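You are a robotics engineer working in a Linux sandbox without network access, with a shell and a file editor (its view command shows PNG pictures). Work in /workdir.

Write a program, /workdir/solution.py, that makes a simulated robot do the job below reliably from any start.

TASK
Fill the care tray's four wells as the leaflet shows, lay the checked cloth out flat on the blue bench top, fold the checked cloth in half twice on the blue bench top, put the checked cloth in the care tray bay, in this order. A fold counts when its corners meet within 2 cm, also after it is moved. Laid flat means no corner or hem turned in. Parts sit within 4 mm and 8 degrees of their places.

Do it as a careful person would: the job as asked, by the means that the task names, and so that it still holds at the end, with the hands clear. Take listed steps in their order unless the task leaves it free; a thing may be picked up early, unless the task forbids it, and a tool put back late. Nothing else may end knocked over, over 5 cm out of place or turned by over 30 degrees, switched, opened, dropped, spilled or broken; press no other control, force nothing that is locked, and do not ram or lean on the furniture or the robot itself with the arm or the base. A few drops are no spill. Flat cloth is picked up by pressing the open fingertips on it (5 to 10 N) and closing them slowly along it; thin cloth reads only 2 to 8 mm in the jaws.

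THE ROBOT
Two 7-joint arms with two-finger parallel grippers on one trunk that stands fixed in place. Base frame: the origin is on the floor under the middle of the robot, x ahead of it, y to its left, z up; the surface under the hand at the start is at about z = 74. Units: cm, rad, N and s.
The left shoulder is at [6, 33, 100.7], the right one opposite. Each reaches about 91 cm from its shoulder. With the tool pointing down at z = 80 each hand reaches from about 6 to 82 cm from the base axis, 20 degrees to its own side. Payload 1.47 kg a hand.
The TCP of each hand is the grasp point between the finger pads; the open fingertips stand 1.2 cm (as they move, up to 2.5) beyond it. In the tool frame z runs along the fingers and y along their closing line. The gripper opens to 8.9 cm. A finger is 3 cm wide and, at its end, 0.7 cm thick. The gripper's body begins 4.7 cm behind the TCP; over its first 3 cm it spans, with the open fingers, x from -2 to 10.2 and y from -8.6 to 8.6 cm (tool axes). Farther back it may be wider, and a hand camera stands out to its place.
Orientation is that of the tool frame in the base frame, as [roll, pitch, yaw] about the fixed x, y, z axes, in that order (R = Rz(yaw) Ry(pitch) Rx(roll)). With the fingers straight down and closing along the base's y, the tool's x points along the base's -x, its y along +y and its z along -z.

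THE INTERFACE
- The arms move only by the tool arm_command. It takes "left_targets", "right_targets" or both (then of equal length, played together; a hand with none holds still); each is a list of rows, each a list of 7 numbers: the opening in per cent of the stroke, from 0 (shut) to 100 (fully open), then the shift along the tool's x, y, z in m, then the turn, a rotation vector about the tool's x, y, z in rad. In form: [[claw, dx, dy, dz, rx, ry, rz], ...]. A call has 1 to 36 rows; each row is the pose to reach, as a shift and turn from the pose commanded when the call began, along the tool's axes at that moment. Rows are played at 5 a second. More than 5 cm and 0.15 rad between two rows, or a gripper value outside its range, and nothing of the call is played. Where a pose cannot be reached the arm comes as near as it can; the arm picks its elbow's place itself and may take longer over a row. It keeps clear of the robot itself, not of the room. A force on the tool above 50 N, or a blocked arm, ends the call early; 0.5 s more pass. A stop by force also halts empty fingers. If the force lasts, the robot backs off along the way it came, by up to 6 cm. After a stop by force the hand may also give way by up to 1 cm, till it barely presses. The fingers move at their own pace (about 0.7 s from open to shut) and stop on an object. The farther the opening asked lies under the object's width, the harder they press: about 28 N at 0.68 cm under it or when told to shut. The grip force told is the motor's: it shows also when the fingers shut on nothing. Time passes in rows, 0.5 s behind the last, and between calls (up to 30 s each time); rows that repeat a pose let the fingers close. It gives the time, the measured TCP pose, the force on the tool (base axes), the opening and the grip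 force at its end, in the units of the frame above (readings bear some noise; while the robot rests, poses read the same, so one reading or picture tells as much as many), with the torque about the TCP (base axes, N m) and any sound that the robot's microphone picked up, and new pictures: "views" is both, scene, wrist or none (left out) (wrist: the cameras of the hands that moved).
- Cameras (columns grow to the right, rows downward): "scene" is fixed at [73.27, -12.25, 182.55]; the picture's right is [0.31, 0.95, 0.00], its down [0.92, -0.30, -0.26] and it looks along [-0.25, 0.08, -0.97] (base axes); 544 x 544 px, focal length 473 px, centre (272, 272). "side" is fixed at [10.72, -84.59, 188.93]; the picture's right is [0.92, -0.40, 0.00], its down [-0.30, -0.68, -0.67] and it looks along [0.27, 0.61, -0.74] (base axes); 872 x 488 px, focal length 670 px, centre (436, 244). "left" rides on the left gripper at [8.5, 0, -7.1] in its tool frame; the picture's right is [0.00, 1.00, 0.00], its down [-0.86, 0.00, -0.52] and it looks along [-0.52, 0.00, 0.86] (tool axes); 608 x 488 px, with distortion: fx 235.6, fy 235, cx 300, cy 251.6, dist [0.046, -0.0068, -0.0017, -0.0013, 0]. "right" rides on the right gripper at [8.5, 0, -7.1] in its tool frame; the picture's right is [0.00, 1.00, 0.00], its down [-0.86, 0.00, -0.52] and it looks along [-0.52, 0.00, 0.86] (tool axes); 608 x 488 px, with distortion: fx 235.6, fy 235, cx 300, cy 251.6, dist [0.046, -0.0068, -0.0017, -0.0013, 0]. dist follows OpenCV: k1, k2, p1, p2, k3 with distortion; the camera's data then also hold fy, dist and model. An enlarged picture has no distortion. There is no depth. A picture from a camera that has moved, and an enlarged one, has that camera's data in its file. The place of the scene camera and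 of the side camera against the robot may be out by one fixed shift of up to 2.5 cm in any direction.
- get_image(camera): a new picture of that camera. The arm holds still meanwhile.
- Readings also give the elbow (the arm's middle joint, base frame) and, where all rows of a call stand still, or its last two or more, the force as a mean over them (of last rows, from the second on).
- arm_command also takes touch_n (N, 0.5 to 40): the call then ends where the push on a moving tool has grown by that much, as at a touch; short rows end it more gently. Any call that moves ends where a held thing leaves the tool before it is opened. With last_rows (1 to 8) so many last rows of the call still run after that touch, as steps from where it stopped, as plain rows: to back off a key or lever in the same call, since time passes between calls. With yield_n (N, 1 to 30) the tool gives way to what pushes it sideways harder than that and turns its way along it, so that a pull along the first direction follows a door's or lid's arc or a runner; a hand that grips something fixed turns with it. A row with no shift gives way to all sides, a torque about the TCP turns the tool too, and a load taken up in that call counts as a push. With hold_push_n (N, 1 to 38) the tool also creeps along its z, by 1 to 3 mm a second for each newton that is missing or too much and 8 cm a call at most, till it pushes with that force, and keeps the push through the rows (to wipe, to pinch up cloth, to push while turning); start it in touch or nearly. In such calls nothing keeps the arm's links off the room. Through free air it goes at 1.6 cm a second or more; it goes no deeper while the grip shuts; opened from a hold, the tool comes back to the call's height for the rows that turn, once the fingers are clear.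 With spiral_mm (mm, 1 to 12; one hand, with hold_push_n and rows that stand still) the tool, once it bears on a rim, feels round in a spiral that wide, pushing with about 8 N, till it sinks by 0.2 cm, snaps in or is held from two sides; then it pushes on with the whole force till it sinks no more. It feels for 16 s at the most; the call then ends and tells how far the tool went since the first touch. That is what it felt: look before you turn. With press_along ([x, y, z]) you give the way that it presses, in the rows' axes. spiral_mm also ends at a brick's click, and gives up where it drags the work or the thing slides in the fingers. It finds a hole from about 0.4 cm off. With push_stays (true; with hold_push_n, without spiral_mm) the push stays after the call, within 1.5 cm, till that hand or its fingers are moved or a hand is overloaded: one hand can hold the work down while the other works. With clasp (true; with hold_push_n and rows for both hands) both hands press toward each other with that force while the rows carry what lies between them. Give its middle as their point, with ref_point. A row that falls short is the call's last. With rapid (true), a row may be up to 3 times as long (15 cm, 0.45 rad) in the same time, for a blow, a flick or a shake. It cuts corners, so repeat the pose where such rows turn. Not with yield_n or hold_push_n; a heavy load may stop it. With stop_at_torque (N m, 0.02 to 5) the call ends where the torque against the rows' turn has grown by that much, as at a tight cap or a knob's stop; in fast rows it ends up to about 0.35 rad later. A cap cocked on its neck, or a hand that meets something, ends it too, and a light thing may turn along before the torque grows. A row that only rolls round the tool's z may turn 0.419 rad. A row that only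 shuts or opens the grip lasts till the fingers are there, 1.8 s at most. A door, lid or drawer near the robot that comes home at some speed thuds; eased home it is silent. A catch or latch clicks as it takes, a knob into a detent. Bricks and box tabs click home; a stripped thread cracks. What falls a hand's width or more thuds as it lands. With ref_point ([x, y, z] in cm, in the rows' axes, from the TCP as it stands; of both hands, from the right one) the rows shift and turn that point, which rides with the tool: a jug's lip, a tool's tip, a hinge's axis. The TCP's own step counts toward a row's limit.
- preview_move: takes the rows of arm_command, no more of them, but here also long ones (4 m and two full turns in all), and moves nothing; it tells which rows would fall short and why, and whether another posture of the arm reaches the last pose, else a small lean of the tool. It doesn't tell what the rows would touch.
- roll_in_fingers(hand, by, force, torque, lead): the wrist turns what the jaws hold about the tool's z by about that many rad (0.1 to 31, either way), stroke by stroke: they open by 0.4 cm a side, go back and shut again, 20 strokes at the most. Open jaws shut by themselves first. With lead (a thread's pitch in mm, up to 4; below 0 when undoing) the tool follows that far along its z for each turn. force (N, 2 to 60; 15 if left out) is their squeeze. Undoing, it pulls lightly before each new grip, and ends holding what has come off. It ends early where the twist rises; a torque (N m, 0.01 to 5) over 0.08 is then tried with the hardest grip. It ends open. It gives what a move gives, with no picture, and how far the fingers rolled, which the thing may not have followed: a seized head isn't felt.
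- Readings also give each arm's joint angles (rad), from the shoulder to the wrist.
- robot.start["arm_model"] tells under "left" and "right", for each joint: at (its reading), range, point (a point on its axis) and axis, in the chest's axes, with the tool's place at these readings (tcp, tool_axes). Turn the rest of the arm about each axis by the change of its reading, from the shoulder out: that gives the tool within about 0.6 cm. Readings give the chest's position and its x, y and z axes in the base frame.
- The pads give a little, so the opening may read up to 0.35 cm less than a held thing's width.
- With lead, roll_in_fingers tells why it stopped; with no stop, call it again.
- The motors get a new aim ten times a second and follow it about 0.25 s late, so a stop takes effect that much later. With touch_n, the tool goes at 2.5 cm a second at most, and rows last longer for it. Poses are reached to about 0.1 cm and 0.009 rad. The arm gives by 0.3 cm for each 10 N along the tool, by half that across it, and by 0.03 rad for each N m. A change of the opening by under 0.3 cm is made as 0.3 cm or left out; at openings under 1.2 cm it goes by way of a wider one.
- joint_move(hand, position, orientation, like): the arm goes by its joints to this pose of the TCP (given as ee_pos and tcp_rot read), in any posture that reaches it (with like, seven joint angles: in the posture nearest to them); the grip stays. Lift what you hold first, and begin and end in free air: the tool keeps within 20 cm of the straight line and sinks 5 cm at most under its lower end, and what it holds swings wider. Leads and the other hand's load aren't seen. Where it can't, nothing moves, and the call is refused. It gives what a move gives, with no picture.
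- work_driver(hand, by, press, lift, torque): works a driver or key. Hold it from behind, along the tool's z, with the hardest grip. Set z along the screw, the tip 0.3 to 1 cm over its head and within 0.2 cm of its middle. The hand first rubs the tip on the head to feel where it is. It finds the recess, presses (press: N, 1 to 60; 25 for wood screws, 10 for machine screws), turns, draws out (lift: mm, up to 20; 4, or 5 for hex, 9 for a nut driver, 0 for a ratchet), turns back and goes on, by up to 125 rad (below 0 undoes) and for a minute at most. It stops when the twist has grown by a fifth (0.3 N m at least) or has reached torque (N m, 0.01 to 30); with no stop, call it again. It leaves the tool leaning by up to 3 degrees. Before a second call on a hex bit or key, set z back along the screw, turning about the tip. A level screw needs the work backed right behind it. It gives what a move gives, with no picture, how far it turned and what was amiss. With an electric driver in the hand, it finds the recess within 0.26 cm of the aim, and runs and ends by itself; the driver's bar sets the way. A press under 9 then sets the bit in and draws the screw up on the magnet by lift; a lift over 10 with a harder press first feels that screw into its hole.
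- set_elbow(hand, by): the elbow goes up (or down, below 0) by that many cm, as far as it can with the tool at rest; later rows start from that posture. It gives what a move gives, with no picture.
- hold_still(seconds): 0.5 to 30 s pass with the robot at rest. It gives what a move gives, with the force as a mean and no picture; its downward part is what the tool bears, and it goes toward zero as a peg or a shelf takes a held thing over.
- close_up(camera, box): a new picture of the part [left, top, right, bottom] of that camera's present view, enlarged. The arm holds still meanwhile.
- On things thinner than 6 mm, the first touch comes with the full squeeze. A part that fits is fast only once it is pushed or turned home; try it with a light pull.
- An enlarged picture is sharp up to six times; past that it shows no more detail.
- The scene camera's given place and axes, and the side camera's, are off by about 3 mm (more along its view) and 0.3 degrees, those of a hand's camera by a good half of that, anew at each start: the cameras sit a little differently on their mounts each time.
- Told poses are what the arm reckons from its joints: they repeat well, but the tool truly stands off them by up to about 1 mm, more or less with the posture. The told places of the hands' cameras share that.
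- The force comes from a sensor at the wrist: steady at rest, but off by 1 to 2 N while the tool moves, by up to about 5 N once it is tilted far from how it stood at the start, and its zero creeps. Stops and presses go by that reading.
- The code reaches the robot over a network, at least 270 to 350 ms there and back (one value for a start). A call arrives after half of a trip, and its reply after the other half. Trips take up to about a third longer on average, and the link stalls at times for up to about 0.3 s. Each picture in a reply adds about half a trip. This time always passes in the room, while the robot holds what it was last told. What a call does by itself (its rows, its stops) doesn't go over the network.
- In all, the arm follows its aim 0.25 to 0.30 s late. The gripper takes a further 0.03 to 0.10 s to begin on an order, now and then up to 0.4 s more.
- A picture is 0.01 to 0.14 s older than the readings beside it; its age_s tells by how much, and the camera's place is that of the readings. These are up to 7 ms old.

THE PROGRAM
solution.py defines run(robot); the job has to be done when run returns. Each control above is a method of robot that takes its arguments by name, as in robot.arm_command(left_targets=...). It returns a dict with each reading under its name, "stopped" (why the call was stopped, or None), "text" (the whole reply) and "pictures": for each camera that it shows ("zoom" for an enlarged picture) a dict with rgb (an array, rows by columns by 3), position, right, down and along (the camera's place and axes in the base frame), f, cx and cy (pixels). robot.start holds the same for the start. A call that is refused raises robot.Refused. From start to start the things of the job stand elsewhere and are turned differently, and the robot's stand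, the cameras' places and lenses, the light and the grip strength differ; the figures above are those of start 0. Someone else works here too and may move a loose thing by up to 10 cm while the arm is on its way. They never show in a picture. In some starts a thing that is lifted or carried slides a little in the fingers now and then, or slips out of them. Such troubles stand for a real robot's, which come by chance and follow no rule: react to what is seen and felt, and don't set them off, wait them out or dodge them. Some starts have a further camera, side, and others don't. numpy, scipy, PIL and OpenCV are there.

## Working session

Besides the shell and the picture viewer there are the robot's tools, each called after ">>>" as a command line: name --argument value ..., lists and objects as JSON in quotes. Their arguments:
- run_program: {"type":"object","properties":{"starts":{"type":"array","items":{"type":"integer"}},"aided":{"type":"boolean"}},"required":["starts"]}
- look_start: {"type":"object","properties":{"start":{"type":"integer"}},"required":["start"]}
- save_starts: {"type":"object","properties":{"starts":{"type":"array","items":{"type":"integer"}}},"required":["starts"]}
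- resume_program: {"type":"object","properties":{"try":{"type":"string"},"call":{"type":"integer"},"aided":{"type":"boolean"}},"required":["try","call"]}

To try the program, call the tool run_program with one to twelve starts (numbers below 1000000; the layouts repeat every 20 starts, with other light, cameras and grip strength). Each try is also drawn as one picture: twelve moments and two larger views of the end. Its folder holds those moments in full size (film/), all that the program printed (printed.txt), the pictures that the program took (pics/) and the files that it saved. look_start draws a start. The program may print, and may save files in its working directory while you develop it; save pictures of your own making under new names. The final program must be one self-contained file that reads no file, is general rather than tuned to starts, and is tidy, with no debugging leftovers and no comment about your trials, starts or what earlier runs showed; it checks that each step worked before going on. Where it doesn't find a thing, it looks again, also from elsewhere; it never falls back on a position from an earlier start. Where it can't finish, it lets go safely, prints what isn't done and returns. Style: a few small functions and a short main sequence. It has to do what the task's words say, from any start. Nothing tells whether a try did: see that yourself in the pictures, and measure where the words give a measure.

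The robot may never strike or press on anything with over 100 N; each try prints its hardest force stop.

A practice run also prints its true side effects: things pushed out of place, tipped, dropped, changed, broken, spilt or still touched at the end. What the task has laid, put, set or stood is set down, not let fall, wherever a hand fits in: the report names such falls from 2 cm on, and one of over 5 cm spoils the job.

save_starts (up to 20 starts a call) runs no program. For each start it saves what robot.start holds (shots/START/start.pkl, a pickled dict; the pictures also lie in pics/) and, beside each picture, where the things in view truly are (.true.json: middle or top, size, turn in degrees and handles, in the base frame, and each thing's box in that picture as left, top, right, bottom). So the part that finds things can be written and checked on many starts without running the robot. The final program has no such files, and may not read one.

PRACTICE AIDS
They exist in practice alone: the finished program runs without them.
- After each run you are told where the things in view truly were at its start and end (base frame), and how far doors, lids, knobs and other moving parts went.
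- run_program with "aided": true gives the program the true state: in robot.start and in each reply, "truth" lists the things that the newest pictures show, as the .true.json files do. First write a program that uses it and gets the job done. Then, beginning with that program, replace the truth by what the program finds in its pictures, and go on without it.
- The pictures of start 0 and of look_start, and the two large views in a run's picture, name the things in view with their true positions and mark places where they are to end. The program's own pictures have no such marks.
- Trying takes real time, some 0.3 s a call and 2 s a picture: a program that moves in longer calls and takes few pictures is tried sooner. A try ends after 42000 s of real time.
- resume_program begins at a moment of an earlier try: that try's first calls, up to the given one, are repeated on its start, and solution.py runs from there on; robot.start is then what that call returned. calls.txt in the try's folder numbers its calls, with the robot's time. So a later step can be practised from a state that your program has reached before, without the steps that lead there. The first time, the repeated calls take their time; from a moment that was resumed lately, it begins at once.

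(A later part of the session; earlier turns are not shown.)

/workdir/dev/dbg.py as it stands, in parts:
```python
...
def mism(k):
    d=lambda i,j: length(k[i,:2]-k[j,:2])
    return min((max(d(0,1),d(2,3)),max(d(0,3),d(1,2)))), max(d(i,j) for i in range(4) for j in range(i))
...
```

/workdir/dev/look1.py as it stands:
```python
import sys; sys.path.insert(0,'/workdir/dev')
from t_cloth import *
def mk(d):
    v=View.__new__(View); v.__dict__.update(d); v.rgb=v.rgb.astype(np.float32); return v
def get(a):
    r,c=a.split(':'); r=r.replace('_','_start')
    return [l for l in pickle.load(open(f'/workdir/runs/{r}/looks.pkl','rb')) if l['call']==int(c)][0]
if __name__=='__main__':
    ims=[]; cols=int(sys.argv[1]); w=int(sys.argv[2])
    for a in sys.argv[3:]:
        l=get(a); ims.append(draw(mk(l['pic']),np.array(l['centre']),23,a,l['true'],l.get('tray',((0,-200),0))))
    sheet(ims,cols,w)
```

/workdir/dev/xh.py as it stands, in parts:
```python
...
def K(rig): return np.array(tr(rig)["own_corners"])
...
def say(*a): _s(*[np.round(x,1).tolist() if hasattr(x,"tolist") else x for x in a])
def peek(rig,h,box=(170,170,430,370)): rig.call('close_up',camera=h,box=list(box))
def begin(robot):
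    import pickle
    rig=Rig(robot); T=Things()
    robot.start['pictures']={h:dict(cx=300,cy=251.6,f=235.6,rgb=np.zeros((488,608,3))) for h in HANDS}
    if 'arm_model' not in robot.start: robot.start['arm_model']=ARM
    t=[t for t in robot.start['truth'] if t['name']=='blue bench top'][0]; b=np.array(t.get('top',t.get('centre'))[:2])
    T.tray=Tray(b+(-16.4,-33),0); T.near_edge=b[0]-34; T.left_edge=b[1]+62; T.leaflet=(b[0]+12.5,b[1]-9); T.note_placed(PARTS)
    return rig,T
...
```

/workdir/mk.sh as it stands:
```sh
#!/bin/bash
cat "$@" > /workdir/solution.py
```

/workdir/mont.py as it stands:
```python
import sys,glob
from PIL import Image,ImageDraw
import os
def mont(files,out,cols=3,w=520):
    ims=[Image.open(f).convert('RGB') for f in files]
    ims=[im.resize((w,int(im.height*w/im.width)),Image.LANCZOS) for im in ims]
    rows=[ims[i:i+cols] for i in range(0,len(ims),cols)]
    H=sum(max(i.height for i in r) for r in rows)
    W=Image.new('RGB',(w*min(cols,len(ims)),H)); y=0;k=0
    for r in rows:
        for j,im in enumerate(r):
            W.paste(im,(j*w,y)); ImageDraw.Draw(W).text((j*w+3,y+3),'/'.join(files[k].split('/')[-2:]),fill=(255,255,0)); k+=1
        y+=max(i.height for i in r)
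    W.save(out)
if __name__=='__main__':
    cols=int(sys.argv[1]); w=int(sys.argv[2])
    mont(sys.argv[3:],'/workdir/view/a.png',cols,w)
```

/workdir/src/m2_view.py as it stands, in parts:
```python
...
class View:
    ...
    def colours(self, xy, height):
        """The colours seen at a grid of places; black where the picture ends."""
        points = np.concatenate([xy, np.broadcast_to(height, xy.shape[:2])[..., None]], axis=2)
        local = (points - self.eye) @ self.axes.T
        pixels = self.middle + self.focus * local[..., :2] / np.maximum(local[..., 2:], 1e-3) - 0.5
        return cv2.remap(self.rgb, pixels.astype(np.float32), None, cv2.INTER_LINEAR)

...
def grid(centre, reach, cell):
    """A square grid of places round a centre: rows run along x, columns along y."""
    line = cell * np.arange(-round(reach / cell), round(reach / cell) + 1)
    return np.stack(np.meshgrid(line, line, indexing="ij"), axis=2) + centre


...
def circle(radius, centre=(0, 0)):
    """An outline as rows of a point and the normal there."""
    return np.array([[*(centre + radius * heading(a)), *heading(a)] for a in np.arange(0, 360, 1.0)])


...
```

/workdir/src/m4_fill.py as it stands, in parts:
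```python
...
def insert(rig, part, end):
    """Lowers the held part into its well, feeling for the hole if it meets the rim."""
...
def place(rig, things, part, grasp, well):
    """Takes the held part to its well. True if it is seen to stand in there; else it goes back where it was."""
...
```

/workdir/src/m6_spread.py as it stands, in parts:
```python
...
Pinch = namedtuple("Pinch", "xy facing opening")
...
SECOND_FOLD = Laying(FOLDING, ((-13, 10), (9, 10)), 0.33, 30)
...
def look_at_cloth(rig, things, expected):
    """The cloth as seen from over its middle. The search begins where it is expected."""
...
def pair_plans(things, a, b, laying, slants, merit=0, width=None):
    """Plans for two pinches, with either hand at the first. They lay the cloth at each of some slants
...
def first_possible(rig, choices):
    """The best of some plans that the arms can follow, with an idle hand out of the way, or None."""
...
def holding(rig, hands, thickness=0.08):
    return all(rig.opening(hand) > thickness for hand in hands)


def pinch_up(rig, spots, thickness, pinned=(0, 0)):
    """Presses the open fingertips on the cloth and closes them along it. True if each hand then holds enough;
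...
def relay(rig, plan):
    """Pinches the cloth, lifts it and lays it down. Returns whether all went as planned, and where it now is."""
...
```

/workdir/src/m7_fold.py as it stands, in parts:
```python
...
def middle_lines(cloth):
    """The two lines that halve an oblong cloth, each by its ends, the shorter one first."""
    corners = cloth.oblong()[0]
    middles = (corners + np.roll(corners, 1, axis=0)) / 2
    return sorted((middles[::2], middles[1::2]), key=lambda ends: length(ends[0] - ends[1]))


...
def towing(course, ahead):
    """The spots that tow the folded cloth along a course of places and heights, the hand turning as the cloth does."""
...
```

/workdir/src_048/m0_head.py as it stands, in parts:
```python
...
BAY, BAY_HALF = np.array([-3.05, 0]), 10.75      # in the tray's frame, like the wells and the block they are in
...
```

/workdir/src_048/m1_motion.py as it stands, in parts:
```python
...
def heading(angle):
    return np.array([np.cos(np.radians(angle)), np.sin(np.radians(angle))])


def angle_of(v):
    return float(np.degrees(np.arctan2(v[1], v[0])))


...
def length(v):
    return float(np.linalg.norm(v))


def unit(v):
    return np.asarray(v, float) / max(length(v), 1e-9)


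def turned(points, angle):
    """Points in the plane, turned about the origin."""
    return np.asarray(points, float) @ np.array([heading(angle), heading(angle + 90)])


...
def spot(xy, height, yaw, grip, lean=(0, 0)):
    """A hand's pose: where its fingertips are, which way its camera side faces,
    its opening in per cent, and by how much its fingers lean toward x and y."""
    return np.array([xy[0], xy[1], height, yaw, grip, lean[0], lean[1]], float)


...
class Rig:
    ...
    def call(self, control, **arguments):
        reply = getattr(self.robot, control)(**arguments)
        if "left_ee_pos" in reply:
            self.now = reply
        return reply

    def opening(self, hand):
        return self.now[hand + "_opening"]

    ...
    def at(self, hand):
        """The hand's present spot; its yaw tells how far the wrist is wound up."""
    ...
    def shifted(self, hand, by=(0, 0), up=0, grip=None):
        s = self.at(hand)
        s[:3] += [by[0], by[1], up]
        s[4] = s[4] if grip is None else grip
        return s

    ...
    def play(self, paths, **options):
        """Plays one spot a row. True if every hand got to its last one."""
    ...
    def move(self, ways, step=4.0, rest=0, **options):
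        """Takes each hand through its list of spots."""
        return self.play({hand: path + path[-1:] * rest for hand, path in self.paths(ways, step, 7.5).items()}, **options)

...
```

```bash
cd /workdir && for s in 65 72 77 78 79; do echo "== $s"; grep -E '^LOOK|^(TIP|HEM|EDGE|WIPE|MEND|FOLD[12] |NOPLAN|STOW)' runs/054_start$s/log.txt | sed -E 's/^LOOK call ([0-9]+) t [0-9.]+ area ([0-9.]+) true [0-9.]+ \[\[[^,]*,[^,]*, 7?([0-9.]+)\], \[[^,]*,[^,]*, 7?([0-9.]+)\], \[[^,]*,[^,]*, 7?([0-9.]+)\], \[[^,]*,[^,]*, 7?([0-9.]+)\]\] sides.*gaps (\[.*\]) mism.*/\1:\2 z \3 \4 \5 \6 \7/' | tr '\n' ' ' | sed 's/  */ /g; s/ \(TIP\|HEM\|EDGE\|WIPE\|MEND\|FOLD\)/ >\1/g' | fold -w 250; echo; done
```

```text
== 65
114:31.9 z 4.1 4.9 4.1 4.1 [4.2 6.3 1.8 0.8] >TIP 70 131:41.9 z 4.1 4.1 4.1 4.1 [1.6 2.4 4.1 2.3] >EDGE 180 151:51.3 z 4.1 4.1 4.1 4.1 [2. 0.9 4.1 0.2] >EDGE 180 171:48.9 z 4.1 4.1 4.7 4.2 [0.5 2.7 0.8 2.1] >HEM 0 189:95.3 z 4.1 4.1 4.1 4.1 [1.8 0.2 
0.5 0.9] >WIPE 200:98.8 z 4.1 4.1 4.4 4.1 [0.2 0.3 0.1 1.8] >WIPE 211:99.2 z 4.1 4.1 4.5 4.1 [0.1 0.3 0.1 1.7] >MEND 1.7 226:96.7 z 4.1 4.1 4.4 4.1 [0.1 0.5 0.3 1.2] >WIPE 237:99.0 z 4.1 4.1 4.4 4.1 [0.1 0.3 0.1 1.5] >MEND 1.5 252:93.8 z 3.4 4.1 4.3 
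4.1 [0.1 0.5 0.4 1.3] >WIPE 263:90.3 z 0.6 4.1 4.5 2.6 [0. 0.4 0.1 0.3] >HEM 0 280:95.4 z 4.1 4.1 4.1 4.1 [0.5 0. 0.4 0.7] >WIPE 291:100.4 z 4.1 4.1 4.3 4.1 [0.1 0.4 0.1 0.4] >WIPE 302:100.4 z 4.1 4.1 4.5 4.1 [0.1 0.3 0.1 0.3] >FOLD1 120 320:51.6 z 4
.1 4.3 5.1 4.9 [0.1 0.5 0.2 0.2] >FOLD2 FAILED 195 337:51.3 z 4.1 4.2 4.7 5.0 [0.5 0.1 1.2 0.5] >FOLD2 195 360:30.5 z 4.3 4.1 4.4 5.8 [0.2 0.9 4.6 1. ] >HEM FAILED 180 379:22.1 z 4.1 4.1 4.1 5.6 [2.3 2.2 3.6 0.6] >TIP 70 400:23.0 z 4.1 4.1 4.6 5.0 [0
.6 1.3 0.3 1.1] >TIP 70 420:30.2 z 5.3 4.6 4.1 4.2 [1.8 1. 3.3 1.5] >EDGE 0 440:35.8 z 4.8 4.4 4.1 4.2 [5.9 1.3 1.2 1.4] >EDGE 0 460:32.8 z 4.6 4.4 4.1 4.1 [2.3 4.7 2.2 0.4] >EDGE 0 480:34.3 z 4.8 5.2 4.6 4.1 [4. 5.8 1.7 1.3] >EDGE FAILED 180 496:34.
8 z 4.7 5.1 4.2 4.1 [4.2 4.6 0.8 1.1] >EDGE 0 516:37.3 z 4.7 6.1 4.1 4.1 [4.6 8.4 0.9 1.6] >TIP 110 532:37.1 z 4.7 4.1 5.5 6.1 [0.5 2.7 2.3 8.9] >EDGE 0 
== 72
75:32.7 z 4.1 4.7 4.1 4.1 [0.9 2.7 4.3 5.1] >TIP 90 92:48.0 z 4.1 4.7 4.1 4.1 [9.7 2.9 0.4 0.7] >HEM 0 110:77.4 z 4.1 4.1 4.1 4.1 [0.9 0.2 0.7 1.4] >HEM FAILED 150 130:86.6 z 4.1 4.1 4.1 4.2 [0.3 0.6 0.3 1.3] >HEM 0 147:94.2 z 4.1 4.1 4.5 4.1 [0.5 0.
3 0.4 0.3] >WIPE 158:101.2 z 4.1 4.1 4.1 4.1 [0.1 0.4 0.3 0.2] >WIPE 169:101.1 z 4.1 4.1 4.1 4.1 [0.1 0.3 0.3 0.1] >FOLD1 120 187:51.7 z 4.4 4.2 4.1 4.2 [0.2 0.3 0.6 0. ] >FOLD2 FAILED 195 204:50.0 z 4.4 4.2 4.1 4.2 [0.5 0.1 0.8 0.4] >FOLD2 195 227:2
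7.3 z 4.1 4.1 4.1 4.1 [0.6 0.8 1.4 1.4] >TIP 90 248:30.4 z 4.1 4.3 4.1 4.1 [5.1 1.6 2. 0.7] >EDGE 180 266:40.0 z 4.1 4.1 4.1 4.1 [7.7 4.6 1.7 2.5] >TIP 90 287:41.7 z 4.1 4.1 4.3 4.1 [1.5 1.5 0.8 7.2] >HEM 180 305:64.6 z 4.1 4.1 4.4 5.3 [5.9 4.3 0.9 4
.2] >HEM 0 323:71.8 z 4.1 4.1 4.1 4.1 [1.9 0.2 1.8 1. ] >EDGE 0 341:79.3 z 4.1 4.1 4.1 4.1 [2. 1.8 3.2 1.3] >EDGE 180 359:88.9 z 4.2 5.6 4.5 4.1 [2.1 1.5 1.9 0.6] >WIPE 370:99.2 z 4.8 5.6 4.3 4.1 [1.5 0.8 0.5 0.5] >WIPE 381:100.1 z 4.8 5.6 4.3 4.1 [1
.6 0.4 0.4 0.4] >MEND 1.6 396:96.3 z 4.7 5.6 4.3 4.1 [0.8 0.8 0.6 0.4] >WIPE 407:99.7 z 4.8 5.6 4.3 4.1 [0.4 0.3 0.3 0.3] >FOLD1 120 425:51.9 z 4.1 5.7 5.0 4.7 [0.2 0.6 0.6 0.1] >FOLD2 195 448:26.8 z 4.1 4.1 5.3 4.9 [0.1 0.2 0.4 0.3] STOW 462:26.1 z 
4.9 4.7 6.0 5.8 [0.3 0.3 0.3 0.2] 
== 77
78:24.6 z 4.1 5.6 4.1 4.1 [5.5 2.5 2.4 1. ] >TIP 90 99:37.4 z 4.1 6.2 4.1 4.1 [2.5 6.2 1.5 1.3] >EDGE 0 117:56.2 z 4.1 4.1 4.2 4.1 [ 0.3 1.9 15.3 0.1] >HEM 180 135:95.8 z 4.1 4.3 4.1 4.1 [0.6 2. 0. 0.1] >WIPE 146:98.6 z 4.1 4.2 4.1 4.1 [0.1 1.7 0.1 0
.1] >WIPE 157:99.3 z 4.1 4.2 4.1 4.1 [1.5 0.1 0.1 0.1] >MEND 1.5 169:97.1 z 4.1 4.2 4.1 4.1 [1.8 0.2 0.1 0.3] >WIPE 180:99.1 z 4.1 4.2 4.1 4.1 [1.6 0.1 0.1 0. ] >MEND 1.6 192:93.7 z 2.8 4.2 4.1 4.1 [0.1 0.6 0.1 0.2] >WIPE 203:90.7 z 2.2 4.2 4.1 1.6 [
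0.1 0.2 0.2 0.1] >HEM 0 220:98.3 z 4.1 4.1 4.1 4.1 [0.1 0.4 0.4 0.9] >WIPE 231:100.6 z 4.1 4.1 4.1 4.1 [0.4 0.4 0.5 0.1] >WIPE 242:101.6 z 4.1 4.2 4.1 4.1 [0.2 0.2 0.4 0.1] >FOLD1 120 260:52.5 z 4.1 4.4 4.9 4.6 [0.3 0.3 0.3 0.2] >FOLD2 195 283:26.8 z
 4.4 4.6 4.1 4.1 [0.3 0.4 0.3 0.1] STOW 297:26.1 z 5.2 5.4 4.7 4.7 [0.1 0.1 0.1 0.2] 
== 78
82:25.5 z 4.1 5.2 4.9 4.1 [5. 4.3 1. 1.2] >TIP 90 103:36.9 z 4.1 5.9 4.1 4.1 [2.8 1.5 4.1 2. ] >EDGE 180 121:57.5 z 4.1 4.1 4.1 4.3 [4.8 2.5 3. 0.8] >EDGE 180 141:62.1 z 5.2 4.1 4.1 4.1 [6.6 2.9 0.1 1.9] >HEM 0 158:87.6 z 4.3 4.3 4.1 4.1 [0.9 1.8 0.3
 0.1] >WIPE 169:98.2 z 4.5 4.3 4.1 4.1 [0.8 1.7 0.3 0.4] >WIPE 180:100.2 z 4.6 4.5 4.1 4.1 [1.4 0.1 0.5 0.3] >MEND 1.4 192:97.8 z 4.8 4.5 4.1 4.1 [1.2 0.1 0.6 0.4] >WIPE 203:100.0 z 4.7 4.5 4.1 4.1 [1.4 0.1 0.4 0.3] >MEND 1.4 215:97.7 z 4.8 4.5 4.1 4
.1 [1.4 0.1 0.7 0.4] >WIPE 226:99.4 z 4.7 4.4 4.1 4.1 [1.3 0.1 0.5 0.4] >MEND 1.3 238:97.5 z 4.8 4.5 4.1 4.1 [1. 0.1 0.7 0.6] >WIPE 249:98.6 z 4.7 4.4 4.1 3.5 [0.4 0.3 0.1 0.5] >FOLD1 240 267:51.9 z 5.0 4.9 4.3 5.0 [0.4 0.3 0.3 0.5] >FOLD2 FAILED 195
 284:50.6 z 5.0 4.8 4.3 5.3 [0.8 0.7 0.5 0.1] >FOLD2 195 307:29.3 z 4.8 4.1 4.1 6.3 [0.7 0.7 1.6 3.8] >TIP 90 325:42.1 z 4.4 4.1 4.1 4.1 [ 5.6 10.4 2.2 1.2] >EDGE 0 345:49.0 z 4.8 4.1 4.1 5.0 [17.4 10. 1.9 0.1] >HEM 180 362:91.2 z 4.7 4.1 4.1 4.1 [0.
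6 0.6 1.5 0.1] >WIPE 373:98.1 z 4.6 4.6 4.1 4.1 [0.2 0.7 1.5 0.1] >WIPE 384:99.8 z 4.7 4.4 4.1 4.1 [0. 0.6 1.2 0.2] >MEND 1.2 396:96.7 z 4.6 4.4 4.1 4.1 [0.2 1. 0.5 0.3] >WIPE 407:99.3 z 4.6 4.4 4.1 4.1 [0.2 0.7 0.1 0.4] >HEM 180 424:93.4 z 4.6 4.1 4
.1 4.1 [0.4 0.3 0.2 0.1] >WIPE 435:101.0 z 4.6 4.6 4.1 4.1 [0.2 0.3 0.1 0.1] >WIPE 446:101.5 z 4.6 4.5 4.1 4.1 [0.3 0.1 0.1 0.1] >FOLD1 240 
== 79
193:27.6 z 4.1 5.3 4.1 4.6 [0.2 1.3 6.1 4.3] >TIP 90 212:31.4 z 4.2 7.3 4.1 4.1 [3.5 3. 0.8 5. ] >TIP 90 233:33.5 z 4.1 5.5 4.1 4.1 [4.6 4.4 0.7 2.5] >EDGE 0 253:39.3 z 5.0 4.1 4.9 4.1 [1.2 1.3 2.3 2.4] >HEM 180 271:69.9 z 4.6 4.1 4.2 5.2 [1.4 0.2 1.
 2.5] >HEM 180 289:96.6 z 4.2 4.1 4.5 4.2 [0.9 0.6 0.2 1.5] >WIPE 300:99.1 z 4.1 4.1 4.4 4.5 [0.2 0.3 1.5 0.6] >WIPE 311:99.5 z 4.1 4.1 4.3 4.5 [0.1 0.2 1.4 0.4] >MEND 1.4 326:95.9 z 4.1 4.1 4.4 4.5 [0.5 0.4 0.4 1.1] >WIPE 337:98.4 z 4.1 4.1 4.3 4.5 
[0.4 0.2 0.3 1.1] >MEND 1.1 352:89.9 z 4.1 4.1 4.4 4.5 [0.7 0.6 0.4 0.6] >WIPE 363:94.9 z 4.1 4.1 4.3 4.5 [0.6 0.3 0.3 0.4] >HEM 180 380:94.4 z 4.3 4.1 4.3 4.1 [0.4 0.3 1.1 0.3] >WIPE 391:99.8 z 4.2 4.1 4.5 4.4 [0.1 0.2 0.3 1.4] >WIPE 402:99.9 z 4.2 
4.1 4.3 4.4 [0.2 0.1 0.2 1.3] >MEND 1.3 417:90.8 z 4.2 4.1 4.3 4.5 [0.6 0.7 0.4 0.4] >WIPE 428:95.1 z 4.2 4.1 4.3 4.5 [0.4 0.3 0.3 0.3] >HEM 0 445:94.3 z 4.1 4.1 4.3 4.1 [0.6 0.3 0.8 0.2] >WIPE 456:100.2 z 4.2 4.1 4.3 4.3 [0.2 0.5 0.3 0.2] >WIPE 467:
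100.4 z 4.1 4.1 4.3 4.6 [0.2 0.2 0.3 0.2] >FOLD1 120 485:51.4 z 5.1 4.8 4.1 4.8 [0.2 0.3 0.3 0.1] >FOLD2 FAILED 195 502:49.9 z 5.1 4.8 4.1 4.6 [0.4 0. 0.1 0.4] >FOLD2 FAILED 195 519:48.2 z 4.9 4.8 4.1 4.7 [0.9 0.2 0.2 0.9] >HEM 180 538:46.6 z 5.1 4.7
 4.1 4.5 [0.3 0.5 0.3 0.6] >HEM 0 555:93.2 z 4.1 4.1 4.3 4.1 [0.5 0.3 0.5 0.3] >WIPE 566:100.1 z 4.1 4.1 4.2 4.4 [0.4 0.2 0.3 0.4] >WIPE 
```

```bash
cd /workdir && cp -r src src_054
cat > dev/x9.py <<'E'
def scene(rig,xy,r=20,cam='scene'):
    p=CAM[cam]; l=(np.r_[xy,76]-p[0])@np.array(p[1]).T; u=np.array(p[3])+p[2]*l[:2]/l[2]; w=p[2]*r/l[2]
    try: rig.call('close_up',camera=cam,box=[int(max(0,v)) for v in (u[0]-w,u[1]-w,u[0]+w,u[1]+w)])
    except Exception as e: say(str(e)[:60])
def run(robot):
    global CAM
    rig,T=begin(robot); things=T
    p=rig.call('get_image',camera='scene')['pictures']['scene']; CAM={'scene':(np.array(p['position']),[p[n] for n in ('right','down','along')],p['f'],(p['cx'],p['cy']))}
    cloth=look_at_cloth(rig,T,np.array([47.,4])); crease_side=195
    crease, opposite = max((ends[::way] for ends in middle_lines(cloth) for way in (1, -1)), key=lambda ends: ends[0] @ heading(crease_side))
    outward = unit(crease - opposite); say(crease,angle_of(outward))
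    grasp, held = spot(crease - outward, 0.9, angle_of(outward) + 90, 45, -5 * outward), crease - 3 * outward
    course = [np.r_[held, 1], np.r_[held, 4]]
    course += [np.r_[things.tray.place(BAY + (-0.3, y)), height] for y, height in ((19, 7), (2, 7), (-4, 3.1), (-6.5, 1.9))]
    rig.move({"right": [grasp + [0, 0, 15, 0, 0, 0, 0]]}) and pinch_up(rig, {"right": grasp}, 0.3, -outward)
    way=towing(course, outward)
    def rel():
        s=rig.at('right'); k=K(rig); say('\n',s[:4],np.c_[turned(k[:,:2]-s[:2],90-s[3]),k[:,2]-74],mism(k)[1])
    rel()
    for i in range(0,len(way),5):
        rig.move({'right':way[i:i+5]},step=2.5); scene(rig,rig.at('right')[:2]+(2,4),16); rel()
E
./mk.sh src/m[0-7]*.py dev/dbg.py dev/xh.py dev/x9.py
```

```text
(no output)
```

>>> resume_program --try "054_start74" --call 221 --aided true

```text
start 74: the program ran to its end; ended at 563 s after 20 calls; force stops 0; side effects: oiling cloth is still touched; picture: runs/055_start74/film.png
truly, at the start (base frame, cm): flax oil bottle middle [65.8, -35.6, 78.9], turned -26.0 degrees; wax tin middle [60.5, -18.3, 75.7], turned -52.0 degrees; scouring salt jar middle [64.8, -49.4, 77.5], turned 51.0 degrees; pot brush middle [66.2, -27.4, 77.5], turned -119.0 degrees; checked cloth middle [49.0, 21.6, 75.9], its own corners [[45.1, 26.1, 74.1], [38.6, 19.4, 75.3], [56.1, 23.6, 74.1], [57.4, 30.6, 74.2]], 24% lying open; blue bench top top [58.0, -5.0, 74.0], turned -90.0 degrees; care tray bay top [38.5, -38.0, 74.6], turned -90.0 degrees; care tray middle [41.6, -38.0, 75.4], turned -90.0 degrees
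truly, at the end (base frame, cm): flax oil bottle middle [52.5, -29.8, 80.3], turned 16.0 degrees; wax tin middle [52.5, -35.4, 77.1], turned 153.0 degrees; scouring salt jar middle [52.5, -40.9, 78.9], turned 56.0 degrees; pot brush middle [52.5, -46.3, 78.9], turned -54.0 degrees; checked cloth middle [38.8, -37.8, 75.1], its own corners [[31.3, -29.5, 74.7], [32.1, -28.7, 74.7], [32.1, -28.6, 74.8], [32.5, -29.1, 75.2]], 25% lying open; blue bench top top [58.0, -5.0, 74.0], turned -90.0 degrees; care tray bay top [38.5, -38.0, 74.6], turned -90.0 degrees; care tray middle [41.6, -38.0, 75.4], turned -90.0 degrees; leaflet middle [80.9, -35.0, 87.3], turned -90.0 degrees
3: 26% (1.8) [40.0, 1.6] -166.35855533464058; 
 [43.0, 2.5, 0.6, -76.5] [[-13.5, -6.7, 0.1], [-14.9, -6.0, 0.1], [-15.3, -6.5, 0.2], [-15.0, -6.5, 0.4]] 1.8110770276274806; 
 [41.7, -3.2, 4.6, -51.3] [[-12.7, -6.9, 0.1], [-14.0, -6.3, 0.1], [-14.3, -6.7, 0.2], [-13.7, -6.5, 0.5]] 1.5264337522473788; 
 [39.8, -11.9, 6.0, -28.3] [[-11.7, -7.2, 0.1], [-13.0, -6.4, 0.1], [-13.3, -6.9, 0.2], [-12.8, -6.7, 0.5]] 1.6401219466856725; 
 [38.3, -20.9, 6.9, -16.5] [[-11.3, -7.3, 0.1], [-12.6, -6.5, 0.1], [-12.8, -7.1, 0.2], [-12.2, -6.8, 0.6]] 1.5231546211727824; 
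 [38.3, -30.3, 7.1, -6.5] [[-12.0, -7.2, 0.1], [-13.3, -6.5, 0.1], [-13.4, -6.9, 0.2], [-13.0, -6.6, 0.6]] 1.5000000000000013; 
 [38.2, -39.0, 5.1, -2.4] [[-11.4, -7.9, 2.3], [-12.0, -7.1, 3.6], [-12.0, -7.0, 4.0], [-11.7, -6.6, 3.9]] 1.3341664064126344; 
 [38.3, -44.5, 1.9, -1.5] [[-14.8, -7.3, 0.7], [-15.6, -6.6, 0.7], [-15.7, -6.6, 0.8], [-15.2, -6.1, 1.2]] 1.2649110640673507;
```

```bash
cd /workdir && ls runs/055_start74/pics | tail -20 && python mont.py 3 520 $(ls runs/055_start74/pics/*zoom.png | tail -6) && ls view
```

```text
264_zoom.json
264_zoom.png
265_scene.json
265_scene.png
267_zoom.json
267_zoom.png
274_zoom.json
274_zoom.png
276_zoom.json
276_zoom.png
278_zoom.json
278_zoom.png
280_zoom.json
280_zoom.png
282_zoom.json
282_zoom.png
285_zoom.json
285_zoom.png
a.png
scenes0.png
scenes1.png
scenes2.png
scenes3.png
```

View /workdir/view/a.png

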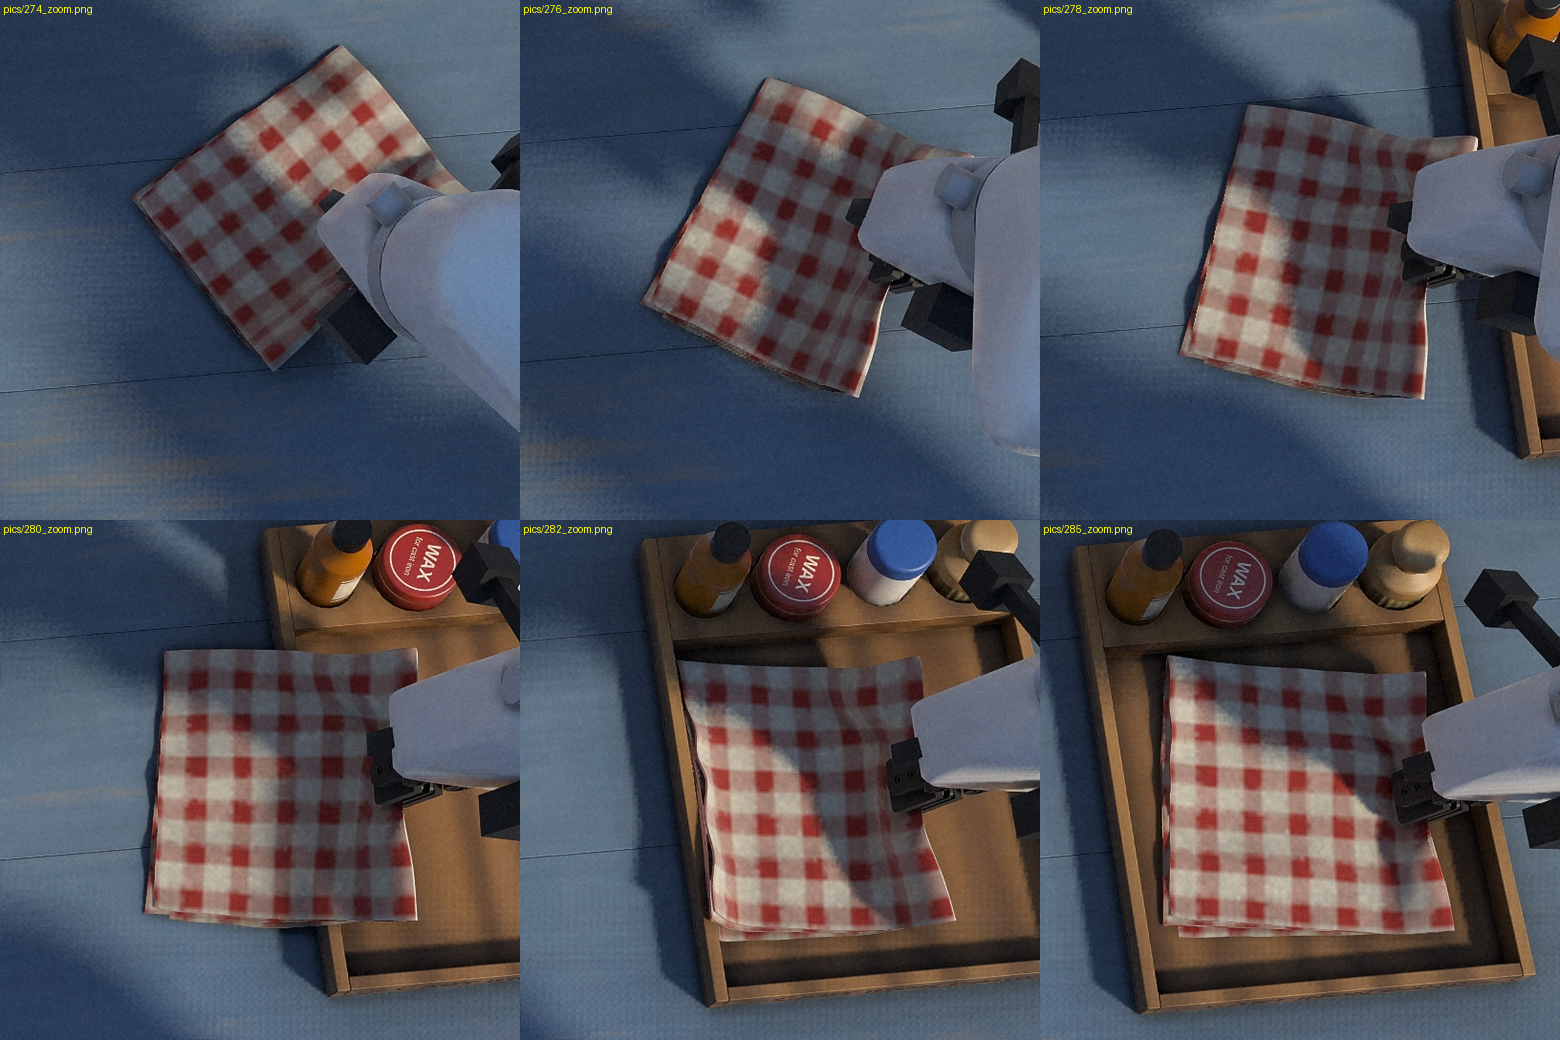

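```bash
cd /workdir && python - <<'E'
s=open('dev/x9.py').read()
s=s.replace("""    for i in range(0,len(way),5):
        rig.move({'right':way[i:i+5]},step=2.5); scene(rig,rig.at('right')[:2]+(2,4),16); rel()
""","""    say(len(way))
    for a,b in CUTS:
        rig.move({'right':way[a:b]},step=STEP); scene(rig,rig.at('right')[:2]+(2,4),16); rel()
""")
open('dev/x9.py','w').write(s)
E
echo 'CUTS=((0,18),(18,None)); STEP=2.5' > dev/v.py; ./mk.sh src/m[0-7]*.py dev/dbg.py dev/xh.py dev/x9.py dev/v.py
```

```text
(no output)
```

>>> resume_program --try "054_start74" --call 221 --aided true

```text
start 74: the program ran to its end; ended at 559 s after 12 calls; force stops 0; side effects: oiling cloth is still touched; picture: runs/056_start74/film.png
truly, at the start (base frame, cm): flax oil bottle middle [65.8, -35.6, 78.9], turned -26.0 degrees; wax tin middle [60.5, -18.3, 75.7], turned -52.0 degrees; scouring salt jar middle [64.8, -49.4, 77.5], turned 51.0 degrees; pot brush middle [66.2, -27.4, 77.5], turned -119.0 degrees; checked cloth middle [49.0, 21.6, 75.9], its own corners [[45.1, 26.1, 74.1], [38.6, 19.4, 75.3], [56.1, 23.6, 74.1], [57.4, 30.6, 74.2]], 24% lying open; blue bench top top [58.0, -5.0, 74.0], turned -90.0 degrees; care tray bay top [38.5, -38.0, 74.6], turned -90.0 degrees; care tray middle [41.6, -38.0, 75.4], turned -90.0 degrees
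truly, at the end (base frame, cm): flax oil bottle middle [52.5, -29.8, 80.3], turned 16.0 degrees; wax tin middle [52.5, -35.4, 77.1], turned 153.0 degrees; scouring salt jar middle [52.5, -40.9, 78.9], turned 56.0 degrees; pot brush middle [52.5, -46.3, 78.9], turned -54.0 degrees; checked cloth middle [38.4, -37.6, 75.1], its own corners [[30.6, -29.7, 74.7], [31.2, -29.0, 74.7], [30.9, -28.9, 74.9], [31.0, -29.1, 75.1]], 25% lying open; blue bench top top [58.0, -5.0, 74.0], turned -90.0 degrees; care tray bay top [38.5, -38.0, 74.6], turned -90.0 degrees; care tray middle [41.6, -38.0, 75.4], turned -90.0 degrees; leaflet middle [80.9, -35.0, 87.3], turned -90.0 degrees
3: 26% (1.8) [40.0, 1.6] -166.2216996656898; 
 [42.9, 2.3, 0.4, -76.4] [[-13.1, -8.5, 0.1], [-14.5, -8.0, 0.1], [-14.8, -8.6, 0.2], [-14.5, -8.6, 0.4]] 1.772004514666931; 29; 
 [38.3, -26.5, 7.1, -9.1] [[-10.8, -8.0, 0.1], [-12.2, -7.6, 0.1], [-12.4, -8.1, 0.2], [-12.1, -8.0, 0.4]] 1.612451549659709; 
 [38.2, -44.6, 2.0, -1.6] [[-14.6, -8.0, 0.7], [-15.4, -7.4, 0.7], [-15.5, -7.7, 0.9], [-15.3, -7.6, 1.1]] 0.9219544457292868;
```

```bash
cd /workdir
cat > dev/x10.py <<'E'
def second_fold_plans(things, cloth, crease_side):
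    hems, crease = sorted(middle_lines(cloth)[0], key=lambda xy: xy @ heading(crease_side))
    along = unit(crease - hems)
    for facing in angle_of(along) + np.array([90, -90]):
        pinches = (Pinch(xy - V['shift'] * heading(facing), facing, o) for xy,o in ((crease - 2 * along,V['o1']), (hems + V['inset'] * along,V['o2'])))
        yield from (plan for plan in pair_plans(things, *pinches, SECOND_FOLD, (15, 0, 30)) if heading(plan.direction)[0] < 0)
def pinch_in_turn(rig, spots, thickness):
    (first, crease), (second, hems) = spots.items()
    u=unit(hems[:2]-crease[:2]); k0=K(rig)[:,:2]
    def moved(tag): say('\n',tag,turned(K(rig)[:,:2]-k0,-angle_of(u)))
    say(turned(k0-crease[:2],-angle_of(u)))
    rig.move({hand: [s + [0, 0, 6, 0, 0, 0, 0]] for hand, s in spots.items()})
    if not pinch_up(rig, {first: crease}, thickness): return False
    moved('p')
    rig.move({first: [rig.shifted(first, up=V['lift'])]}, step=1)
    moved('l'); peek(rig,second,(130,150,470,420))
    if V['z'] is None: pinch_up(rig,{second:hems},thickness)
    else:
        closing = [spot(hems[:2], V['z'], hems[3], grip, hems[5:]) for grip in (hems[4], 30, 0, 0)]
        rig.move({second: closing[:1]}, step=1.5); peek(rig,second,(130,150,470,420)); rig.play({second: closing})
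    moved('c'); say([rig.opening(h) for h in spots]); peek(rig,second,(130,150,470,420))
    return holding(rig, spots, thickness)
def run(robot):
    rig,T=begin(robot)
    cl=look_at_cloth(rig,T,K(rig)[:,:2].mean(0)+(-4,6))
    plan=first_possible(rig,second_fold_plans(T,cl,SIDE1))
    say(relay(rig,plan)[0]); k=K(rig); say(np.c_[turned(k[:,:2]-plan.middle,-plan.direction),k[:,2]-74],mism(k)[1])
    cl=look_at_cloth(rig,T,plan.middle)
E
grep -B1 -A1 '^FOLD1' runs/054_start64/log.txt | cut -c1-100
echo "SIDE1=120; V=dict(shift=0.25,o1=55,o2=55,inset=2.6,lift=4.2,z=1.4)" > dev/v.py; ./mk.sh src/m[0-7]*.py dev/dbg.py dev/xh.py dev/x10.py dev/v.py
```

```text
    left [77.0, 5.9, 17.0, 29.9, 0.0, 15.7, -6.2] F [-0.1, -0.1, -0.5] open 0.23 ff 27.4 q [0.1, 0.9
FOLD1 120
  FOLDED ahead/side/z [[-7.8, -16.6, 0.8], [-7.7, -16.8, 0.2], [-7.3, 16.8, 0.1], [-7.5, 16.5, 0.2]]
```

>>> resume_program --try "054_start64" --call 175 --aided true

```text
start 64: the program ran to its end; ended at 476 s after 27 calls; force stops 0; side effects: none; picture: runs/057_start64/film.png
truly, at the start (base frame, cm): flax oil bottle middle [72.5, -37.0, 78.9], turned 89.0 degrees; wax tin middle [75.0, -29.1, 75.7], turned 40.0 degrees; scouring salt jar middle [75.0, -15.7, 77.5], turned -99.0 degrees; pot brush middle [58.3, 4.4, 77.5], turned -80.0 degrees; checked cloth middle [55.7, 42.4, 75.8], its own corners [[52.4, 47.2, 74.1], [45.4, 43.4, 75.5], [62.3, 42.5, 74.1], [67.7, 47.9, 74.4]], 25% lying open; blue bench top top [68.0, 10.0, 74.0], turned -90.0 degrees; care tray bay top [48.5, -23.0, 74.6], turned -90.0 degrees; care tray middle [51.6, -23.0, 75.4], turned -90.0 degrees
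truly, at the end (base frame, cm): flax oil bottle middle [62.5, -14.8, 80.3], turned 92.0 degrees; wax tin middle [62.5, -20.3, 77.1], turned 85.0 degrees; scouring salt jar middle [62.5, -25.9, 78.9], turned -73.0 degrees; pot brush middle [62.5, -31.2, 78.9], turned -76.0 degrees; checked cloth middle [52.0, 16.3, 74.5], its own corners [[60.8, 9.5, 75.0], [61.2, 10.2, 74.6], [61.3, 10.1, 74.2], [59.9, 9.7, 74.1]], 26% lying open; blue bench top top [68.0, 10.0, 74.0], turned -90.0 degrees; care tray bay top [48.6, -23.0, 74.6], turned -90.0 degrees
2: 52% (0.4) [[14.5, 16.4], [14.3, 16.6], [14.6, -17.1], [14.8, -16.7]]; 
 p [[-1.1, -0.3], [-1.1, -0.3], [-1.7, 0.5], [-1.7, 0.5]]; 
 l [[-1.5, -1.3], [-1.5, -1.3], [-2.2, 1.7], [-2.1, 1.6]]; 
 c [[-0.5, -3.0], [-0.5, -3.0], [-1.0, 3.5], [-1.0, 3.6]]; [0.44, 0.67]; True; [[-5.9, 9.9, 1.0], [-6.5, 9.3, 0.6], [-6.6, 9.4, 0.2], [-5.1, 9.4, 0.1]] 1.4560219778561023; 27: 26% (1.5)
```

```bash
cd /workdir && python mont.py 4 400 $(ls runs/057_start64/pics/*zoom.png | tail -4); grep -v preview runs/057_start64/log.txt | sed 's/ q \[.*//' | cut -c1-200 | grep -E 'plan|left|right|hang|STOP'
```

```text
  plan merit 1.3 [52. 18.] 195 {'left': [[54.0, 18.0, 119.0], [65.0, 27.0, 105.0], [44.0, 22.0, 105.0]], 'right': [[60.0, 7.0, 299.0], [69.0, 15.0, 285.0], [47.0, 10.0, 285.0]]}
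   pinch left [53.9, 17.9, 0.2, 118.9, 0.0, -0.1, 0.1] F [0.7, -0.5, 2.1] open 0.44 ff 27.9
   hang t 450.6 corners [[69.8, 13.2, 78.7], [68.9, 13.9, 77.5], [67.8, 13.2, 77.4], [67.3, 13.3, 78.3]] open 0.07 top 94.0
    left [65.3, 27.5, 17.1, 105.2, 0.0, -0.2, -0.1] F [0.2, 0.2, -0.2] open 0.44 ff 27.6
    right [68.6, 15.4, 17.1, -75.1, 0.0, 19.0, 14.6] F [-0.1, 0.3, -0.1] open 0.63 ff 6.1
```

View /workdir/view/a.png

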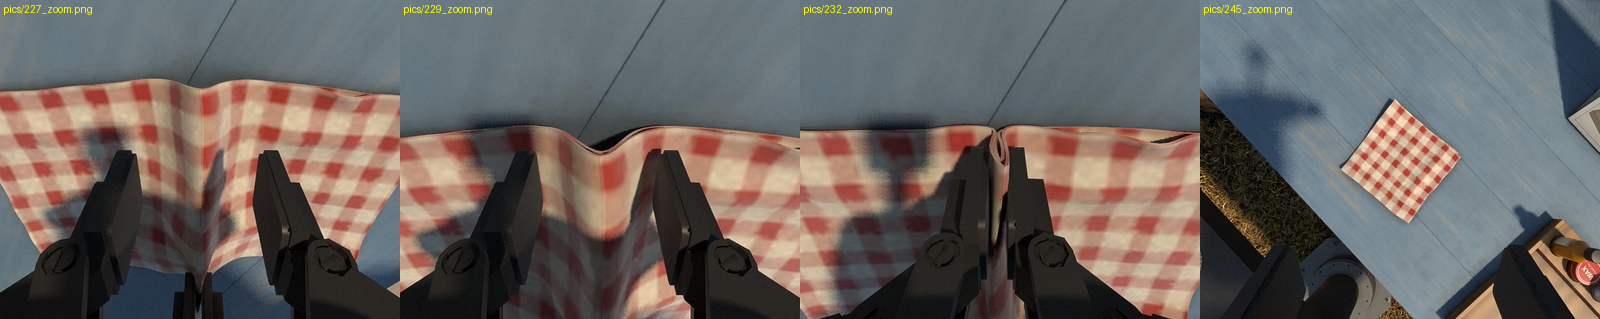

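```bash
cd /workdir && echo "SIDE1=120; V=dict(shift=0.25,o1=55,o2=55,inset=2.4,lift=3.5,z=0.7)" > dev/v.py; ./mk.sh src/m[0-7]*.py dev/dbg.py dev/xh.py dev/x10.py dev/v.py
```

```text
(no output)
```

>>> resume_program --try "054_start64" --call 175 --aided true

```text
start 64: the program ran to its end; ended at 471 s after 27 calls; force stops 0; side effects: none; picture: runs/058_start64/film.png
truly, at the start (base frame, cm): flax oil bottle middle [72.5, -37.0, 78.9], turned 89.0 degrees; wax tin middle [75.0, -29.1, 75.7], turned 40.0 degrees; scouring salt jar middle [75.0, -15.7, 77.5], turned -99.0 degrees; pot brush middle [58.3, 4.4, 77.5], turned -80.0 degrees; checked cloth middle [55.7, 42.4, 75.8], its own corners [[52.4, 47.2, 74.1], [45.4, 43.4, 75.5], [62.3, 42.5, 74.1], [67.7, 47.9, 74.4]], 25% lying open; blue bench top top [68.0, 10.0, 74.0], turned -90.0 degrees; care tray bay top [48.5, -23.0, 74.6], turned -90.0 degrees; care tray middle [51.6, -23.0, 75.4], turned -90.0 degrees
truly, at the end (base frame, cm): flax oil bottle middle [62.5, -14.8, 80.3], turned 92.0 degrees; wax tin middle [62.5, -20.3, 77.1], turned 85.0 degrees; scouring salt jar middle [62.5, -25.9, 78.9], turned -73.0 degrees; pot brush middle [62.5, -31.2, 78.9], turned -76.0 degrees; checked cloth middle [51.9, 16.2, 74.4], its own corners [[61.1, 9.8, 75.0], [61.2, 9.9, 74.5], [61.2, 10.2, 74.3], [60.2, 9.7, 74.2]], 26% lying open; blue bench top top [68.0, 10.0, 74.0], turned -90.0 degrees; care tray bay top [48.6, -23.0, 74.6], turned -90.0 degrees
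2: 52% (0.4) [[14.5, 16.4], [14.4, 16.6], [14.6, -17.1], [14.8, -16.7]]; 
 p [[-1.1, -0.4], [-1.1, -0.4], [-1.6, 0.4], [-1.6, 0.4]]; 
 l [[-1.4, -0.9], [-1.4, -0.9], [-1.9, 1.1], [-1.9, 1.1]]; 
 c [[-0.2, -3.0], [-0.1, -3.0], [-0.7, 3.6], [-0.7, 3.7]]; [0.48, 0.53]; True; [[-6.3, 9.7, 1.0], [-6.4, 9.6, 0.5], [-6.5, 9.3, 0.3], [-5.4, 9.5, 0.2]] 1.118033988749895; 27: 26% (1.1)
```

```bash
cd /workdir && grep -v preview runs/058_start64/log.txt | sed 's/ q \[.*//' | cut -c1-200 | grep -E 'hang|STOP'; echo "SIDE1=120; V=dict(shift=0.25,o1=55,o2=45,inset=2.2,lift=2.2,z=0.6)" > dev/v.py; ./mk.sh src/m[0-7]*.py dev/dbg.py dev/xh.py dev/x10.py dev/v.py
```

```text
   hang t 445.4 corners [[70.6, 14.2, 78.4], [69.1, 13.4, 77.5], [68.2, 13.3, 77.5], [67.5, 12.9, 78.2]] open 0.08 top 93.6
```

>>> resume_program --try "054_start64" --call 175 --aided true

```text
start 64: the program ran to its end; ended at 472 s after 27 calls; force stops 0; side effects: none; picture: runs/059_start64/film.png
truly, at the start (base frame, cm): flax oil bottle middle [72.5, -37.0, 78.9], turned 89.0 degrees; wax tin middle [75.0, -29.1, 75.7], turned 40.0 degrees; scouring salt jar middle [75.0, -15.7, 77.5], turned -99.0 degrees; pot brush middle [58.3, 4.4, 77.5], turned -80.0 degrees; checked cloth middle [55.7, 42.4, 75.8], its own corners [[52.4, 47.2, 74.1], [45.4, 43.4, 75.5], [62.3, 42.5, 74.1], [67.7, 47.9, 74.4]], 25% lying open; blue bench top top [68.0, 10.0, 74.0], turned -90.0 degrees; care tray bay top [48.5, -23.0, 74.6], turned -90.0 degrees; care tray middle [51.6, -23.0, 75.4], turned -90.0 degrees
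truly, at the end (base frame, cm): flax oil bottle middle [62.5, -14.8, 80.3], turned 92.0 degrees; wax tin middle [62.5, -20.3, 77.1], turned 85.0 degrees; scouring salt jar middle [62.5, -25.9, 78.9], turned -73.0 degrees; pot brush middle [62.5, -31.2, 78.9], turned -76.0 degrees; checked cloth middle [52.6, 17.2, 74.4], its own corners [[62.6, 11.8, 74.8], [62.8, 12.3, 74.5], [62.6, 11.8, 74.3], [61.1, 11.2, 74.1]], 27% lying open; blue bench top top [68.0, 10.0, 74.0], turned -90.0 degrees; care tray bay top [48.6, -23.0, 74.6], turned -90.0 degrees
2: 52% (0.4) [[14.5, 16.4], [14.4, 16.6], [14.6, -17.1], [14.8, -16.7]]; 
 p [[-1.0, -0.4], [-1.1, -0.4], [-1.8, 0.5], [-1.7, 0.5]]; 
 l [[-1.1, -0.6], [-1.1, -0.6], [-1.8, 0.8], [-1.8, 0.8]]; 
 c [[-0.7, -1.3], [-0.7, -1.3], [-1.2, 1.8], [-1.2, 1.8]]; [0.44, 0.57]; True; [[-8.3, 8.1, 0.8], [-8.6, 7.7, 0.5], [-8.3, 8.1, 0.3], [-6.7, 8.3, 0.1]] 2.0248456731316558; 27: 27% (2.0)
```

```bash
cd /workdir
python - <<'E'
import sys; sys.path.insert(0,'dev')
from look1 import *
rows=[]
for run,calls in (('054_78',(158,180,192,203,215,238,249)),('054_77',(135,157,169,180,192,203,220)),('054_65',(189,211,226,237,252,263,280)),('054_79',(289,311,326,337,352,363,391))):
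    ims=[]; idx=None
    for c in calls:
        l=get(f'{run}:{c}'); v=mk(l['pic']); k=np.array(l['true'])
        if idx is None:
            d=[length(k[i,:2]-k[(i+2)%4,:2])+length(k[i,:2]-k[(i+1)%4,:2])+length(k[i,:2]-k[i-1,:2]) for i in range(4)]
            l2=get(f'{run}:{calls[1]}'); k2=np.array(l2['true'])
            idx=int(np.argmin([length(k2[i,:2]-k2[(i+1)%4,:2])+length(k2[i,:2]-k2[i-1,:2]) for i in range(4)]))
        p=grid(k[idx,:2],5.5,0.05); im=v.colours(p,0.2)[::-1,::-1].astype('u1').copy()
        cv2.circle(im,(110,110),3,(0,255,0),1); cv2.putText(im,f'{run[-2:]}:{c} z{k[idx,2]-74:.1f}',(2,14),0,0.5,(255,255,0),1); ims.append(im)
    rows.append(np.hstack(ims))
cv2.imwrite('view/a.png',np.vstack(rows)[...,::-1])
E
```

```text
(no output)
```

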